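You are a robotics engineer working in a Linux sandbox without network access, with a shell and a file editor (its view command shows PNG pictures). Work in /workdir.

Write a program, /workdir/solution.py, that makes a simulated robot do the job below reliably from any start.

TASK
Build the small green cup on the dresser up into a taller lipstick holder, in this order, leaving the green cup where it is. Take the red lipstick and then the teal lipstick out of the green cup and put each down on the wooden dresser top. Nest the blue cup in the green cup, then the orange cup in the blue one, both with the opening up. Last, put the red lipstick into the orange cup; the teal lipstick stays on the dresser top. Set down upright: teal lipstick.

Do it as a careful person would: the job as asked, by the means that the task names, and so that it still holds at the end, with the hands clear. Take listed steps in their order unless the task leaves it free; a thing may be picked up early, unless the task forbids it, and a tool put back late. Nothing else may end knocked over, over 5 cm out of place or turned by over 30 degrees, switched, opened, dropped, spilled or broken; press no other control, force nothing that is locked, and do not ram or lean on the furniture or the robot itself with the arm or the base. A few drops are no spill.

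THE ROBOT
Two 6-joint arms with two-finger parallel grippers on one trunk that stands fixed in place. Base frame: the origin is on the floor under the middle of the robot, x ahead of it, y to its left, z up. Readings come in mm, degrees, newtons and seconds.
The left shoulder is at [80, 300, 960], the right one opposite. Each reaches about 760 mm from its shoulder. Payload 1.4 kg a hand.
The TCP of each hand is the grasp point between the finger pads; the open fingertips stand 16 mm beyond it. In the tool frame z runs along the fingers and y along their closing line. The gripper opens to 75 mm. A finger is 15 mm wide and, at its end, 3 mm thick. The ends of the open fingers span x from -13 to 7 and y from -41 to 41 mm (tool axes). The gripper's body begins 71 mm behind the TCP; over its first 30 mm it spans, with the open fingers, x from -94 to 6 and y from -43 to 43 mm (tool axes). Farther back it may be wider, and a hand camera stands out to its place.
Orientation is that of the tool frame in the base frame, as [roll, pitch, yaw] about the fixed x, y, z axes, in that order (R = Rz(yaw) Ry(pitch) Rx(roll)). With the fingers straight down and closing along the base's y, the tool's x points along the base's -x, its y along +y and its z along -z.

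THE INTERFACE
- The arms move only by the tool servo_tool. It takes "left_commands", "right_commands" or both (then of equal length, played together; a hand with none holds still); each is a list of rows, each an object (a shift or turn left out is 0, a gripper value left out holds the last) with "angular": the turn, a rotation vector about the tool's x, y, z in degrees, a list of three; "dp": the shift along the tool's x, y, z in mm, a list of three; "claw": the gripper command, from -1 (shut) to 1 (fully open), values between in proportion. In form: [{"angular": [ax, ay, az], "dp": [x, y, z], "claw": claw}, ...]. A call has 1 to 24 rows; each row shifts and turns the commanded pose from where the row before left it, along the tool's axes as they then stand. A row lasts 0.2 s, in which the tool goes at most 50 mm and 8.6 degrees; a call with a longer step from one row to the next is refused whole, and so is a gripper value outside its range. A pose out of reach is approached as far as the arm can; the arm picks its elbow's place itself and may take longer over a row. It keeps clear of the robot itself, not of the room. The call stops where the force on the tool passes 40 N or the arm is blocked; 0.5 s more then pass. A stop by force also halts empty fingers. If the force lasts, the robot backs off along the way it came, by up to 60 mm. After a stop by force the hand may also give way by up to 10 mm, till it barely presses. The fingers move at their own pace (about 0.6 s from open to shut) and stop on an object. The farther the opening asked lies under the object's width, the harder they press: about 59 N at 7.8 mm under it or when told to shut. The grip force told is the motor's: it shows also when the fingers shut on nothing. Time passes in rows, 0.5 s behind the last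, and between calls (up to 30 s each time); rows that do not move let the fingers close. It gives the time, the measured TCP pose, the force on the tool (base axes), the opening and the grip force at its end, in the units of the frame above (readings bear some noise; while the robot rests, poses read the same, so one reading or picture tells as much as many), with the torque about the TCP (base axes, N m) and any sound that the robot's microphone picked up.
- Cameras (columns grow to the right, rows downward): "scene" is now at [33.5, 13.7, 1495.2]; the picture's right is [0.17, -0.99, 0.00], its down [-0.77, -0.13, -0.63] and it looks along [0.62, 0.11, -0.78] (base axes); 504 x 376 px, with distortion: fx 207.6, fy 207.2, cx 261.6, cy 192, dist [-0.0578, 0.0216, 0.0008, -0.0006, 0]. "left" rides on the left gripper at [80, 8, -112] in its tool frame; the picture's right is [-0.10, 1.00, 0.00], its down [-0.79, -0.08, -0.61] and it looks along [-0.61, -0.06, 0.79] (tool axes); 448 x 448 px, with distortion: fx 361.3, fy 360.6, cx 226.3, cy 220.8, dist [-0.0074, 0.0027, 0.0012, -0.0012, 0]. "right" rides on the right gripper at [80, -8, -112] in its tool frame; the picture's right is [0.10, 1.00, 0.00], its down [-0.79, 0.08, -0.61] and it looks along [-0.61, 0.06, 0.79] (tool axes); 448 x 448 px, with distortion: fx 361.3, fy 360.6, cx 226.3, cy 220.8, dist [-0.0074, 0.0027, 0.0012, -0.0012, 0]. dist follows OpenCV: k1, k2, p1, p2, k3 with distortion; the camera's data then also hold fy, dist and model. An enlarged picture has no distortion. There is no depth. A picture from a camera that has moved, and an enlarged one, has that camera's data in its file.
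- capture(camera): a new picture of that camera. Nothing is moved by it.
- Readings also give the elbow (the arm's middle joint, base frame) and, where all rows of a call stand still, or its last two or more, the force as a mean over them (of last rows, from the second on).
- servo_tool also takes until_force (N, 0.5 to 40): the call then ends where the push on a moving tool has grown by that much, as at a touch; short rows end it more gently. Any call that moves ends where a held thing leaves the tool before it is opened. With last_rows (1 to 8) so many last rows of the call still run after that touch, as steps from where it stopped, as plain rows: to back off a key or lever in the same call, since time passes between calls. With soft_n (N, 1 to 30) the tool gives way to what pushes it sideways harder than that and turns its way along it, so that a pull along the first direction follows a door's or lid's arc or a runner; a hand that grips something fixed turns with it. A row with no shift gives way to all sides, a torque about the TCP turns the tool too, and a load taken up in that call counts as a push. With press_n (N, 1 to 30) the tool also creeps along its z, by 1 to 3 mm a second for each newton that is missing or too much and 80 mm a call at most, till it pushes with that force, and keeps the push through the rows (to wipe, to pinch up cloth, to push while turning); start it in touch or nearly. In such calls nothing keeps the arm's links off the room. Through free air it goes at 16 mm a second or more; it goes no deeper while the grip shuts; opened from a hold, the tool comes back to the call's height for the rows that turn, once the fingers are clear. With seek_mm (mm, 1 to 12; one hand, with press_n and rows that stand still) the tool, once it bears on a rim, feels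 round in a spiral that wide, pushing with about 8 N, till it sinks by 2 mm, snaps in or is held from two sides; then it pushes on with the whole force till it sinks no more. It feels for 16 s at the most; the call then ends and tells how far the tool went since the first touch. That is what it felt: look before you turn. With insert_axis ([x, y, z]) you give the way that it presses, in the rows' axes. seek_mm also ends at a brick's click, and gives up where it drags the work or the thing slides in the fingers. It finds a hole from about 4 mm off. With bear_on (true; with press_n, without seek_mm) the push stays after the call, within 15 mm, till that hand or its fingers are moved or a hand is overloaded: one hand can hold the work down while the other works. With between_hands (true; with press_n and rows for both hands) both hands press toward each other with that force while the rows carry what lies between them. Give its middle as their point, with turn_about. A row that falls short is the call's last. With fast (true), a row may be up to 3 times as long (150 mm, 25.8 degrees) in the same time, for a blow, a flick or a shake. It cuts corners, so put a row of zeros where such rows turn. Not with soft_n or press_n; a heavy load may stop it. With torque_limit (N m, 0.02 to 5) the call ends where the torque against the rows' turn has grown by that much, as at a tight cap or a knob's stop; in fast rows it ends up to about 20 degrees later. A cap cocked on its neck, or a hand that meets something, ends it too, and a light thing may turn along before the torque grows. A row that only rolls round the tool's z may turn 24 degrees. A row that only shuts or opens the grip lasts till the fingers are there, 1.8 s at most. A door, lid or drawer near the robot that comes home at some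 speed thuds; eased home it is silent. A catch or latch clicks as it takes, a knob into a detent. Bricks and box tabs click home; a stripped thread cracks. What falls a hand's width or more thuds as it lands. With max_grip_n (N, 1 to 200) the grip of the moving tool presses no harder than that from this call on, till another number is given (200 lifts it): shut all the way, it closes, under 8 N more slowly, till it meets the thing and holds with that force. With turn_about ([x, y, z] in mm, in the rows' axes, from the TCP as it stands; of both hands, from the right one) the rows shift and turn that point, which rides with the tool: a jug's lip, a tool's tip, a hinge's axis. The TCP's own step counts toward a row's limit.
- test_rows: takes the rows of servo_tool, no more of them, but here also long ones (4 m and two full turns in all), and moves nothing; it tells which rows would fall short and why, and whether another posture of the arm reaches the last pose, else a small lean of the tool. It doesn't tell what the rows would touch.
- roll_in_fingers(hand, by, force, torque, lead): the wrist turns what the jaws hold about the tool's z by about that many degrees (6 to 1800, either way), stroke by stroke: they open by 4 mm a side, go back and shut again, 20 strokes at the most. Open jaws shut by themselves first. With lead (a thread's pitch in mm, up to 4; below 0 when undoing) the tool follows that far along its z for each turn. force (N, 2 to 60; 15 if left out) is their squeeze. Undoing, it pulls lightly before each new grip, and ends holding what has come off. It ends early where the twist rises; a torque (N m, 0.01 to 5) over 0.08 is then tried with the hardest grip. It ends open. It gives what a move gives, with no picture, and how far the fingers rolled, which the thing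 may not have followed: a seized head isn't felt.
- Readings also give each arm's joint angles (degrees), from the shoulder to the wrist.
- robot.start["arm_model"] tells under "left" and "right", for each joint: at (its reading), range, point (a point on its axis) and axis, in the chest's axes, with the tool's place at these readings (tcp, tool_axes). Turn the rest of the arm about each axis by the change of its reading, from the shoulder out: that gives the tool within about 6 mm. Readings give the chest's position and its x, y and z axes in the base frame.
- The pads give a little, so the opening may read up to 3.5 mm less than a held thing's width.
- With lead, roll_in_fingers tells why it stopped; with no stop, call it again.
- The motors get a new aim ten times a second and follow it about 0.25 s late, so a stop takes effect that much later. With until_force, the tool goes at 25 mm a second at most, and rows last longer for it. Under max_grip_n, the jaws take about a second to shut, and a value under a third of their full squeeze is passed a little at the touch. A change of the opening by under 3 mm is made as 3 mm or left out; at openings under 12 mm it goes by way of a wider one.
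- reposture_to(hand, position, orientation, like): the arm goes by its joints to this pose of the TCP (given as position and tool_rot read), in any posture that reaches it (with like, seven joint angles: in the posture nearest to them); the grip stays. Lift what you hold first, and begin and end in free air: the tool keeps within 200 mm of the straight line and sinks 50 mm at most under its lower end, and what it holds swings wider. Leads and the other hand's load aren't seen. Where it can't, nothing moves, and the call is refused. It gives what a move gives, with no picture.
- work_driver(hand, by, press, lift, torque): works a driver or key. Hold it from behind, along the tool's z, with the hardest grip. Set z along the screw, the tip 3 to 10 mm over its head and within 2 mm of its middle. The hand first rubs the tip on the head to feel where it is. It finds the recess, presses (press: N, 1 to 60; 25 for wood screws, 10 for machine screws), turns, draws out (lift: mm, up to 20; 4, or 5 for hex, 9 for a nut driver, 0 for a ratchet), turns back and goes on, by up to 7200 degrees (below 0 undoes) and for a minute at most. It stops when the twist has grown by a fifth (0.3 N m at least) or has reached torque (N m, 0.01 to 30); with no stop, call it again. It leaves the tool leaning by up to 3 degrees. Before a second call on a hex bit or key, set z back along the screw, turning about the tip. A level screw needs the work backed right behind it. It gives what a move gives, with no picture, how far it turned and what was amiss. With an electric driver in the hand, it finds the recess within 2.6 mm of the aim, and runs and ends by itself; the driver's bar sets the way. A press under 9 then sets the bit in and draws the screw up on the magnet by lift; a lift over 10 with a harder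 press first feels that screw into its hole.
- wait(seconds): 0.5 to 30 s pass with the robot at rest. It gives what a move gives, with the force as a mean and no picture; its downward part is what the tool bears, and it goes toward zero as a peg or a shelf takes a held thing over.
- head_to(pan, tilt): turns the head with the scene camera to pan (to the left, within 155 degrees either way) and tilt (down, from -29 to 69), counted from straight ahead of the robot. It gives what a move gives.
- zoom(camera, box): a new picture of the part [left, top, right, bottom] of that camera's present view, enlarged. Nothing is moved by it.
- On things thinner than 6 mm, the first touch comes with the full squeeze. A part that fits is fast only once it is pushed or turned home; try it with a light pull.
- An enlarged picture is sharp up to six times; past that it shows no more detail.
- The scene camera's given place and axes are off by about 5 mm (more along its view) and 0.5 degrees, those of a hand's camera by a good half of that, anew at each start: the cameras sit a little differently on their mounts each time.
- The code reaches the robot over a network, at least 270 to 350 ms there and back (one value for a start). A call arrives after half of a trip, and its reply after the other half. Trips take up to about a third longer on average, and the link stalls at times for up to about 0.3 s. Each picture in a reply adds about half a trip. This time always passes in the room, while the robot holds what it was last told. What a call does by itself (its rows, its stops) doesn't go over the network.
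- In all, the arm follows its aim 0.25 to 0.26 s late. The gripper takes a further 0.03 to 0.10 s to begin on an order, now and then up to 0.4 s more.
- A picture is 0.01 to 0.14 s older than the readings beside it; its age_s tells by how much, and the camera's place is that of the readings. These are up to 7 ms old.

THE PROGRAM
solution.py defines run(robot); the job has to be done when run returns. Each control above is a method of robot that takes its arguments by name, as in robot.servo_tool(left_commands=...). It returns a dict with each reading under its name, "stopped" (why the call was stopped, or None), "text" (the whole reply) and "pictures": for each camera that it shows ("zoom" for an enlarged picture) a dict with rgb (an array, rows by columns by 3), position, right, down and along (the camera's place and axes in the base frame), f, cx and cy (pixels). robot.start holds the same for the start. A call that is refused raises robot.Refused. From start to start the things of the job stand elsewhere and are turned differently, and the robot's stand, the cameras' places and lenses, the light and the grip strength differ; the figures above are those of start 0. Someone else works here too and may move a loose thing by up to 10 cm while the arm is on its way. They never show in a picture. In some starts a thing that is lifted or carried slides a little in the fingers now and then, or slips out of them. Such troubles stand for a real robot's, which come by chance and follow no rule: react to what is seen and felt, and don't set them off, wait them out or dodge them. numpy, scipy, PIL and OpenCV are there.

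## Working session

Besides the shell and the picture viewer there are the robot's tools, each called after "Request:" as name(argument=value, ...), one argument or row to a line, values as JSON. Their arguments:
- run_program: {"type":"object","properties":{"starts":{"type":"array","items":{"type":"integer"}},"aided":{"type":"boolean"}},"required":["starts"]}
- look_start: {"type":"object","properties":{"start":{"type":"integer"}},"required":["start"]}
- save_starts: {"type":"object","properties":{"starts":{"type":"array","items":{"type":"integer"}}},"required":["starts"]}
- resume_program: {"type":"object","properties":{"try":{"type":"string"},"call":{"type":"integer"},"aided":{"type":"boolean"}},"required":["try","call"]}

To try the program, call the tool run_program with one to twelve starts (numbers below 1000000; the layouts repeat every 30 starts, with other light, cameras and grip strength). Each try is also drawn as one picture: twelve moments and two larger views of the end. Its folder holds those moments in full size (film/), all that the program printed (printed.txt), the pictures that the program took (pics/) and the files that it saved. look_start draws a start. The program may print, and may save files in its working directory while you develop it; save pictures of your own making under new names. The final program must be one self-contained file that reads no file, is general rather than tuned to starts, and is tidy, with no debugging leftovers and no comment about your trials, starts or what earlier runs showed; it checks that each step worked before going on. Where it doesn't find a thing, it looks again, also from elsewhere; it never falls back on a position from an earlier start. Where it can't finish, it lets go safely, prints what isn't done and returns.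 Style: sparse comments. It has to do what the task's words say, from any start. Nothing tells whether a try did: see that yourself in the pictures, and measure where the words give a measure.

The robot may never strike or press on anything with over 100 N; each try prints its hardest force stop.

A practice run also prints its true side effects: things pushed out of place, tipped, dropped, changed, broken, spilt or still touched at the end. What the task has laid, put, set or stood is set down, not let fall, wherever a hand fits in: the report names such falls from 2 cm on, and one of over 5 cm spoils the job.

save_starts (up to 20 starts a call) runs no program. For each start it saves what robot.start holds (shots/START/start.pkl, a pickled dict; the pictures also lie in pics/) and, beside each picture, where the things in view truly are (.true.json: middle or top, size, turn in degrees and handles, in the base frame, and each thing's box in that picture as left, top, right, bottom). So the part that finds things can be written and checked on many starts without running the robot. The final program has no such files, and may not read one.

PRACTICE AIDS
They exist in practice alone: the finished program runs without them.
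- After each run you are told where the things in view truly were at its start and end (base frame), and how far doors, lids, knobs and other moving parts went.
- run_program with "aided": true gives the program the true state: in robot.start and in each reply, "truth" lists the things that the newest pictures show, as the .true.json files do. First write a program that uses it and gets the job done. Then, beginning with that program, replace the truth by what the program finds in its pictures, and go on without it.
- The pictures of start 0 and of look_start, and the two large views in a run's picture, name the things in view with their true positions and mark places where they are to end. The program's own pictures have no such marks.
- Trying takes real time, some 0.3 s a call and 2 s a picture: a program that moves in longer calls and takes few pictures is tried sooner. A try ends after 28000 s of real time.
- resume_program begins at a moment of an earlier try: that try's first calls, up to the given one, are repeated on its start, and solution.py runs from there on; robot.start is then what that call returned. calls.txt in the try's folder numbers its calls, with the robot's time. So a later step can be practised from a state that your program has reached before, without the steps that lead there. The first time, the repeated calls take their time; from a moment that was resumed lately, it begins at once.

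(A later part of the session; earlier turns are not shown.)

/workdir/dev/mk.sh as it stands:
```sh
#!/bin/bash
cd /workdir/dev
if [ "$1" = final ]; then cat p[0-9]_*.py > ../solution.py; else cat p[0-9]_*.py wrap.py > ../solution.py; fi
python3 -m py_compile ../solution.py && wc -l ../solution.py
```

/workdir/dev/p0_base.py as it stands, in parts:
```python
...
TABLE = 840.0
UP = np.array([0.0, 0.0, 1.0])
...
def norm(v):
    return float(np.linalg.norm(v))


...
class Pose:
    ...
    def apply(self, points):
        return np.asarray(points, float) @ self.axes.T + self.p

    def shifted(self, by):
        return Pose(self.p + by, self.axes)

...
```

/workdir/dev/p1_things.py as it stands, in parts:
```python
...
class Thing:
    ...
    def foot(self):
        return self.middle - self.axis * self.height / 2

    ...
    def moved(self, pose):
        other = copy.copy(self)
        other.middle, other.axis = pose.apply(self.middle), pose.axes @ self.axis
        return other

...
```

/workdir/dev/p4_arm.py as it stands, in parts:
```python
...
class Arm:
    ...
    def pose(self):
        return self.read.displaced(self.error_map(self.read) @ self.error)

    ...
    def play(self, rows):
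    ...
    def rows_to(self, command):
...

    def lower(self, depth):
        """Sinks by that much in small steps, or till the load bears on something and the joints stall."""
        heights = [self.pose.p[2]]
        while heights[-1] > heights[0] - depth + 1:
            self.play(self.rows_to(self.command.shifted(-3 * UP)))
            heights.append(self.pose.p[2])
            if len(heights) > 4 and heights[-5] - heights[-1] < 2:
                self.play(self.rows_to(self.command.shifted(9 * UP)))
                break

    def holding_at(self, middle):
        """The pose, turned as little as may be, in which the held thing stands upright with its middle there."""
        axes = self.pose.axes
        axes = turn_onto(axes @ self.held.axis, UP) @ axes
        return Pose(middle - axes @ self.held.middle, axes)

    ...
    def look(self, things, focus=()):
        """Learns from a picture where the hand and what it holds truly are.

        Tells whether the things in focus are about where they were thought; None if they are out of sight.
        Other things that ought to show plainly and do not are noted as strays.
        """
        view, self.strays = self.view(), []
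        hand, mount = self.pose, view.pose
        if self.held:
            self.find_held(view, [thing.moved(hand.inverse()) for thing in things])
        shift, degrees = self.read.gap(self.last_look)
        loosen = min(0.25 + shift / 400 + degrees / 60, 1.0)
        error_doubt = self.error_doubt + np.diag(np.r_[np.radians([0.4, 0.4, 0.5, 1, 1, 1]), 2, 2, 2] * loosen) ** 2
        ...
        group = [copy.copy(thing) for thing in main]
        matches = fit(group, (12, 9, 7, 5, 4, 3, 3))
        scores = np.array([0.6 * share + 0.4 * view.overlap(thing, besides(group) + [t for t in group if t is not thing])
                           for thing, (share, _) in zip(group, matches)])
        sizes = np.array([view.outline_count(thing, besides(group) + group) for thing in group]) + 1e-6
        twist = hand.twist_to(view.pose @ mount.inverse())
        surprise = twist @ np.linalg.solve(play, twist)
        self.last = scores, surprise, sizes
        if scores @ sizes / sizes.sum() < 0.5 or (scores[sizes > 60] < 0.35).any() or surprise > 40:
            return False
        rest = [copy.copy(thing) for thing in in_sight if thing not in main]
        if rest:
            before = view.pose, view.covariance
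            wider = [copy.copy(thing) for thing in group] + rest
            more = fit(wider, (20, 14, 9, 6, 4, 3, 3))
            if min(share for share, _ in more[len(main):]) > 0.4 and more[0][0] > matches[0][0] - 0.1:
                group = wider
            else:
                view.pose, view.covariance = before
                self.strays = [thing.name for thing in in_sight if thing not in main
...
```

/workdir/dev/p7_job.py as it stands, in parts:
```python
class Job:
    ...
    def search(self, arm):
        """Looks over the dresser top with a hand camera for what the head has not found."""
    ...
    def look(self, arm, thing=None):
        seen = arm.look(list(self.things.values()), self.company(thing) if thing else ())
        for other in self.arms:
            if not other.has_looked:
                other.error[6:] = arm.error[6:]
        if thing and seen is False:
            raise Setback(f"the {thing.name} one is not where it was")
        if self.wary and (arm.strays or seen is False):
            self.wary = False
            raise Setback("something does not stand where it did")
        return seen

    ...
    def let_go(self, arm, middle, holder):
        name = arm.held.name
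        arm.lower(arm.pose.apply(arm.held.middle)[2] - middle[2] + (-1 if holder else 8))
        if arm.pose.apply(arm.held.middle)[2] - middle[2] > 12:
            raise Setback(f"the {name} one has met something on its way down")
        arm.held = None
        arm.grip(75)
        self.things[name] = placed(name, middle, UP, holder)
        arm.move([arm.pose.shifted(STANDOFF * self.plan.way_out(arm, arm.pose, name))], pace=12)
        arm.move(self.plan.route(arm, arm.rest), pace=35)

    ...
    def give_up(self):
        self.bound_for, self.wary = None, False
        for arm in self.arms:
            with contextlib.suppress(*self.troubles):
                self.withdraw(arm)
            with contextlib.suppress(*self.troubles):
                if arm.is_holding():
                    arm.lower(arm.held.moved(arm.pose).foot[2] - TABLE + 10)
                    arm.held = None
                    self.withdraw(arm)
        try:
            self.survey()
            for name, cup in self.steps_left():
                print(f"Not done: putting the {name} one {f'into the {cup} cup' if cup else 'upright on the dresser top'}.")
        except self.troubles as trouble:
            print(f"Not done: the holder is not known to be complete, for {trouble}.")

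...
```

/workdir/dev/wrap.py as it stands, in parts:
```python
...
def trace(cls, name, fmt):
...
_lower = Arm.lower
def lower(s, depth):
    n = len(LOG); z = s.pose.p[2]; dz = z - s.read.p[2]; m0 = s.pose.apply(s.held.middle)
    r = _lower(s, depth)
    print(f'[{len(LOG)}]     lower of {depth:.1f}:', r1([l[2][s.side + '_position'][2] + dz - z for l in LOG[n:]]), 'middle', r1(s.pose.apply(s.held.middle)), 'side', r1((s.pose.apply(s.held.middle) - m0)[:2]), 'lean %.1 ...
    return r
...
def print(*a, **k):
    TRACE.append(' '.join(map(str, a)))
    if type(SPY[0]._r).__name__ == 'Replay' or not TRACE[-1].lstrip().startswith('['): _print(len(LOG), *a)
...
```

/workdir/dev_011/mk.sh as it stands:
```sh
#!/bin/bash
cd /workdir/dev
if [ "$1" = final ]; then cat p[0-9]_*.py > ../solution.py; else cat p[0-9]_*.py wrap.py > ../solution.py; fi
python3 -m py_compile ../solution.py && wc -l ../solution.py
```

```bash
cd /workdir/dev; python3 - <<'E'
s=open('p4_arm.py').read()
old=s[s.index("    def lower(self, depth):"):s.index("    def holding_at(self, middle):")]
s=s.replace(old,'''    def lower(self, depth, further=0):
        """Sinks in small steps till the load bears on something and the joints stall, as is expected at that depth."""
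        start, sunk = self.pose.p, [0]
        while sunk[-1] < depth + further - 1:
            drift = (self.pose.p - start) * [1, 1, 0]
            self.play(self.rows_to(self.command.shifted(-3 * UP - 0.7 * drift)))
            sunk.append(start[2] - self.pose.p[2])
            steps = 2 if sunk[-1] > depth - 1.5 else 4
            if len(sunk) > steps and sunk[-1] - sunk[-1 - steps] < steps / 2:
                self.play(self.rows_to(self.command.shifted(2 * steps * UP)))
                break

''')
s=s.replace('''surprise > 40:
            return False
''','''surprise > 40:
            self.strays = [thing.name for thing, size in zip(main, sizes) if size > 60]
            return False
''').replace("Other things that ought to show plainly and do not are noted as strays.","Things that ought to show plainly and do not are noted as strays.")
open('p4_arm.py','w').write(s)
s=open('p7_job.py').read()
s=s.replace("if self.wary and (arm.strays or seen is False):","if self.wary and arm.strays:")
s=s.replace("arm.lower(arm.pose.apply(arm.held.middle)[2] - middle[2] + (-1 if holder else 8))","arm.lower(arm.pose.apply(arm.held.middle)[2] - middle[2], 0 if holder else 8)")
s=s.replace("arm.lower(arm.held.moved(arm.pose).foot[2] - TABLE + 10)","arm.lower(arm.held.moved(arm.pose).foot[2] - TABLE, 10)")
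open('p7_job.py','w').write(s)
s=open('wrap.py').read()
s=s.replace("def lower(s, depth):","def lower(s, depth, *a):").replace("_lower(s, depth)","_lower(s, depth, *a)")
open('wrap.py','w').write(s)
E
cat > t41.py <<'E'
import re,sys,glob,numpy as np
for f in sorted(glob.glob('/workdir/runs/'+sys.argv[1]+'*/trace.txt')):
    prev=None; out=[]
    for line in open(f):
        if 'let go' in line or '] survey' in line: prev=None
        m=re.search(r'held (\[.*?\]) lean ([\d.]+) (\[.*?\])',line)
        if m:
            h=np.array(eval(m[1])); s=eval(m[3])
            if prev is not None and np.linalg.norm(h-prev)>2: out.append(f"{line.split()[0]}{(h-prev).round(1).tolist()} {s}")
            prev=h
    if out: print(f.split('/')[-2],out)
E
python3 t41.py 01[2-8]
```

```text
012_start1 ['[22][-0.4, 0.0, 2.2] [0.64, 0.77, 5.15, 2.23]', '[147][-1.0, -0.3, 3.8] [0.61, 0.79, 2.46, 3.79]']
012_start24 ['[49][14.5, 0.1, 7.0] [0.44, 0.97, 3.92, 16.07]', '[125][-1.5, -0.3, 1.8] [0.8, 1.0, 0.19, 2.26]']
012_start5 ['[149][3.0, -0.2, 2.6] [0.4, 0.9, 0.44, 3.96]']
012_start6 ['[84][-1.5, 0.6, 2.8] [0.5, 0.69, 2.19, 3.03]', '[152][8.7, 0.4, 4.4] [0.49, 0.74, 2.27, 9.54]']
012_start8 ['[84][1.2, -1.5, -2.5] [0.42, 0.56, 2.37, 3.1]']
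013_start3000 ['[104][-0.7, -0.1, 2.5] [0.6, 0.82, 2.39, 2.42]']
013_start3002 ['[19][-1.4, -0.1, 5.3] [0.57, 0.72, 1.1, 5.32]']
013_start3010 ['[141][8.5, 0.3, 5.4] [0.53, 0.71, 2.48, 10.01]']
013_start3012 ['[24][-0.6, 0.0, 2.0] [0.68, 0.86, 1.09, 1.85]']
013_start3014 ['[133][-0.8, 0.2, -3.1] [0.55, 0.78, 0.83, 3.15]']
013_start3016 ['[125][-1.1, -0.6, 1.8] [0.76, 0.91, 0.58, 2.14]']
013_start3026 ['[105][0.3, 0.7, -3.0] [0.35, 0.54, 2.03, 2.95]', '[113][0.4, 1.2, 3.5] [0.06, 0.76, 3.13, 3.64]']
014_start3009 ['[90][-1.4, -0.5, 2.1] [0.42, 0.72, 2.83, 2.54]', '[212][-1.3, -0.8, 2.1] [0.69, 0.97, 2.7, 2.0]']
014_start3013 ['[154][0.6, -0.1, -2.3] [0.85, 0.96, 1.27, 1.63]']
014_start6006 ['[71][-18.6, 0.1, -11.7] [0.34, 0.58, 2.5, 22.07]']
014_start6007 ['[137][-1.7, 0.1, 1.5] [0.49, 0.71, 2.62, 2.14]']
014_start6015 ['[75][-1.4, 0.0, 2.1] [0.75, 0.88, 3.85, 1.91]']
```

```bash
cd /workdir/dev; cat t17.py; grep -B8 -A6 "^\[49\]" ../runs/012_start24/trace.txt | cut -c1-250; echo; grep -B7 -A5 "^\[152\]" ../runs/012_start6/trace.txt | cut -c1-250; echo;  grep -B7 -A4 "^\[141\]" ../runs/013_start3010/trace.txt | cut -c1-250
```

```text
from dbg import *
ims=[]
for a in sys.argv[1:]:
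    run,ns=a.split(':'); st,log=load2(run)
    for n in ns.split(','):
        for cam,p in log[int(n)-1][2].get('pictures',{}).items():
            im=np.ascontiguousarray(p['rgb'][::-1,::-1,::-1] if cam in('left','right') else p['rgb'][...,::-1])
            cv2.putText(im,run[-4:]+':'+n,(3,14),0,0.5,(0,255,255),1); ims.append(im)
sheet(ims,3)
[41]     move 1 miss [-0.6, -0.8, 0.4] 0.2
[42]   look True [663.9, -43.4, 906.1] az 15 tilt 54 err [-0.9, 4.4, 4.6] sc [0.91, 0.91] chi 0 n [147.0, 49.0]
[43]     move 1 miss [0.1, -0.2, 0.1] 0.1
[44]   look True [665.5, -42.9, 905.9] az 15 tilt 54 err [-1.1, 4.5, 4.7] sc [0.89, 0.92] chi 0 n [144.0, 49.0]
[46]     move 1 miss [-1.2, -0.8, -5.5] 0.8
[47]   look True [666.1, -43.8, 969.1] az 16 tilt 54 err [-1.2, 5.2, 5.0] sc [0.97] chi 0 n [33.0] held [23.2, -0.1, 15.3] lean 31.4 [0.27, 0.88, 2.15, 2.16] TRUE-est [-3.1, -1.8, 1.9] tilt 30
[47] took teal right [660.6, -40.7, 911.0] az 15 tilt 54 opening 20.2
[48]     move 2 miss [0.2, 2.0, 0.4] 0.4
[49]   look True [733.9, -118.9, 932.9] az 30 tilt 71 err [-1.9, 2.7, 3.9] sc [0.61] chi 0 n [43.0] held [37.7, -0.0, 22.3] lean 3.6 [0.44, 0.97, 3.92, 16.07] TRUE-est [-4.3, -2.7, 2.5] tilt 3
[50]     move 1 miss [-1.6, -0.2, -0.8] 0.2
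[51]   look True [732.6, -119.0, 928.2] az 30 tilt 68 err [-1.5, 2.8, 4.1] sc [0.75] chi 0 n [47.0] held [37.8, -0.0, 22.0] lean 0.3 [0.96, 0.95, 0.23, 0.38] TRUE-est [-3.9, -2.9, 2.6] tilt 1
[57]     lower True of 21.4: [-3.0, -3.9, -7.6, -8.6, -9.0, -8.8] middle [740.7, -114.9, 876.3]
[59]     move 1 miss [0.9, -0.2, -3.3] 0.3
[59] let go at [740.0, -115.0, 877.5] in None
[60]     move 1 miss [-1.2, 1.0, 1.4] 0.3

[145]     move 1 miss [-2.6, 0.1, -3.4] 0.7
[146]   look True [471.2, 136.8, 1036.9] az -23 tilt 40 err [0.9, 12.0, -6.7] sc [0.98, 0.93, 0.96] chi 1 n [84.0, 67.0, 77.0] held [17.6, 0.3, 26.9] lean 0.7 [0.66, 0.65, 1.59, 2.53] TRUE-est [-0.7, -8.3, 2.6] tilt 1
[147]     move 2 miss [-0.6, 0.3, -3.3] 0.5
[148]     move 1 miss [-2.5, 0.4, -6.8] 1.2
[149]     move 1 miss [0.2, -0.4, 0.5] 0.3
[150]   look True [530.5, 76.9, 1033.0] az -22 tilt 41 err [1.9, 14.1, -7.0] sc [0.89] chi 0 n [81.0] held [17.6, 0.4, 26.8] lean 0.5 [0.55, 0.58, 1.09, 1.04] TRUE-est [-0.4, -8.5, 1.3] tilt 1
[151]     move 1 miss [-0.2, 0.2, 1.3] 0.1
[152]   look True [529.5, 75.6, 990.3] az -23 tilt 40 err [1.8, 14.5, -6.9] sc [0.87] chi 0 n [83.0] held [26.3, 0.8, 31.2] lean 2.1 [0.49, 0.74, 2.27, 9.54] TRUE-est [3.7, -10.1, 10.0] tilt 0
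[157]     lower False of 12.4: [-3.6, -6.2, -8.7, -9.6, -9.8] middle [531.2, 75.5, 939.7]
[159]     move 1 miss [2.7, -0.8, 0.9] 0.5
[159] let go at [534.2, 74.6, 951.1] in orange
[160]     move 1 miss [0.4, -0.7, 2.1] 0.6
[163] survey green:None[536.2, 76.1, 864.6]/0/0.80 blue:green[534.8, 75.5, 895.2]/3/0.71 orange:blue[535.0, 74.8, 931.0]/1/0.93 teal:None[630.7, -12.4, 877.2]/0/0.90 red:orange[529.3, 72.5, 951.4]/0/1.02

[134] took red left [616.8, 258.1, 908.8] az 15 tilt 45 opening 20.1
[135]     move 1 miss [-1.2, 2.4, -0.9] 0.4
[136]   look True [466.6, 189.6, 1040.7] az -14 tilt 45 err [-4.5, -1.0, -1.6] sc [0.93, 0.91] chi 1 n [65.0, 91.0] held [20.0, 0.2, 27.2] lean 0.4 [0.64, 0.68, 2.16, 3.64]
[137]     move 2 miss [-0.1, 1.2, -0.6] 0.4
[138]     move 1 miss [0.5, 0.6, -0.7] 0.2
[139]   look True [528.4, 131.8, 1030.5] az -15 tilt 45 err [-4.5, -2.0, -1.5] sc [0.82] chi 0 n [53.0] held [20.0, 0.1, 27.1] lean 0.2 [0.65, 0.69, 3.92, 3.16]
[140]     move 1 miss [0.3, -1.2, 1.3] 0.4
[141]   look True [527.8, 130.4, 992.6] az -15 tilt 46 err [-4.9, -1.9, -1.3] sc [0.73] chi 0 n [43.0] held [28.5, 0.4, 32.5] lean 2.2 [0.53, 0.71, 2.48, 10.01]
[141]     lower of -1.0: [] middle [531.1, 129.5, 949.6]
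[143]     move 1 miss [0.3, 0.2, 0.6] 0.2
[143] let go at [533.6, 129.8, 949.6] in orange
[144]     move 1 miss [-1.5, 0.6, 2.5] 0.5
[146] survey green:None[533.2, 129.4, 864.6]/0/0.77 blue:green[533.1, 130.0, 893.3]/1/0.73 orange:blue[535.0, 131.1, 926.9]/1/0.91 teal:None[604.9, 48.8, 877.0]/0/0.87 red:orange[530.6, 129.0, 949.7]/0/1.02
```

```bash
cd /workdir/dev; bash mk.sh; cp ../solution.py sol_019.py
```

```text
1490 ../solution.py
```

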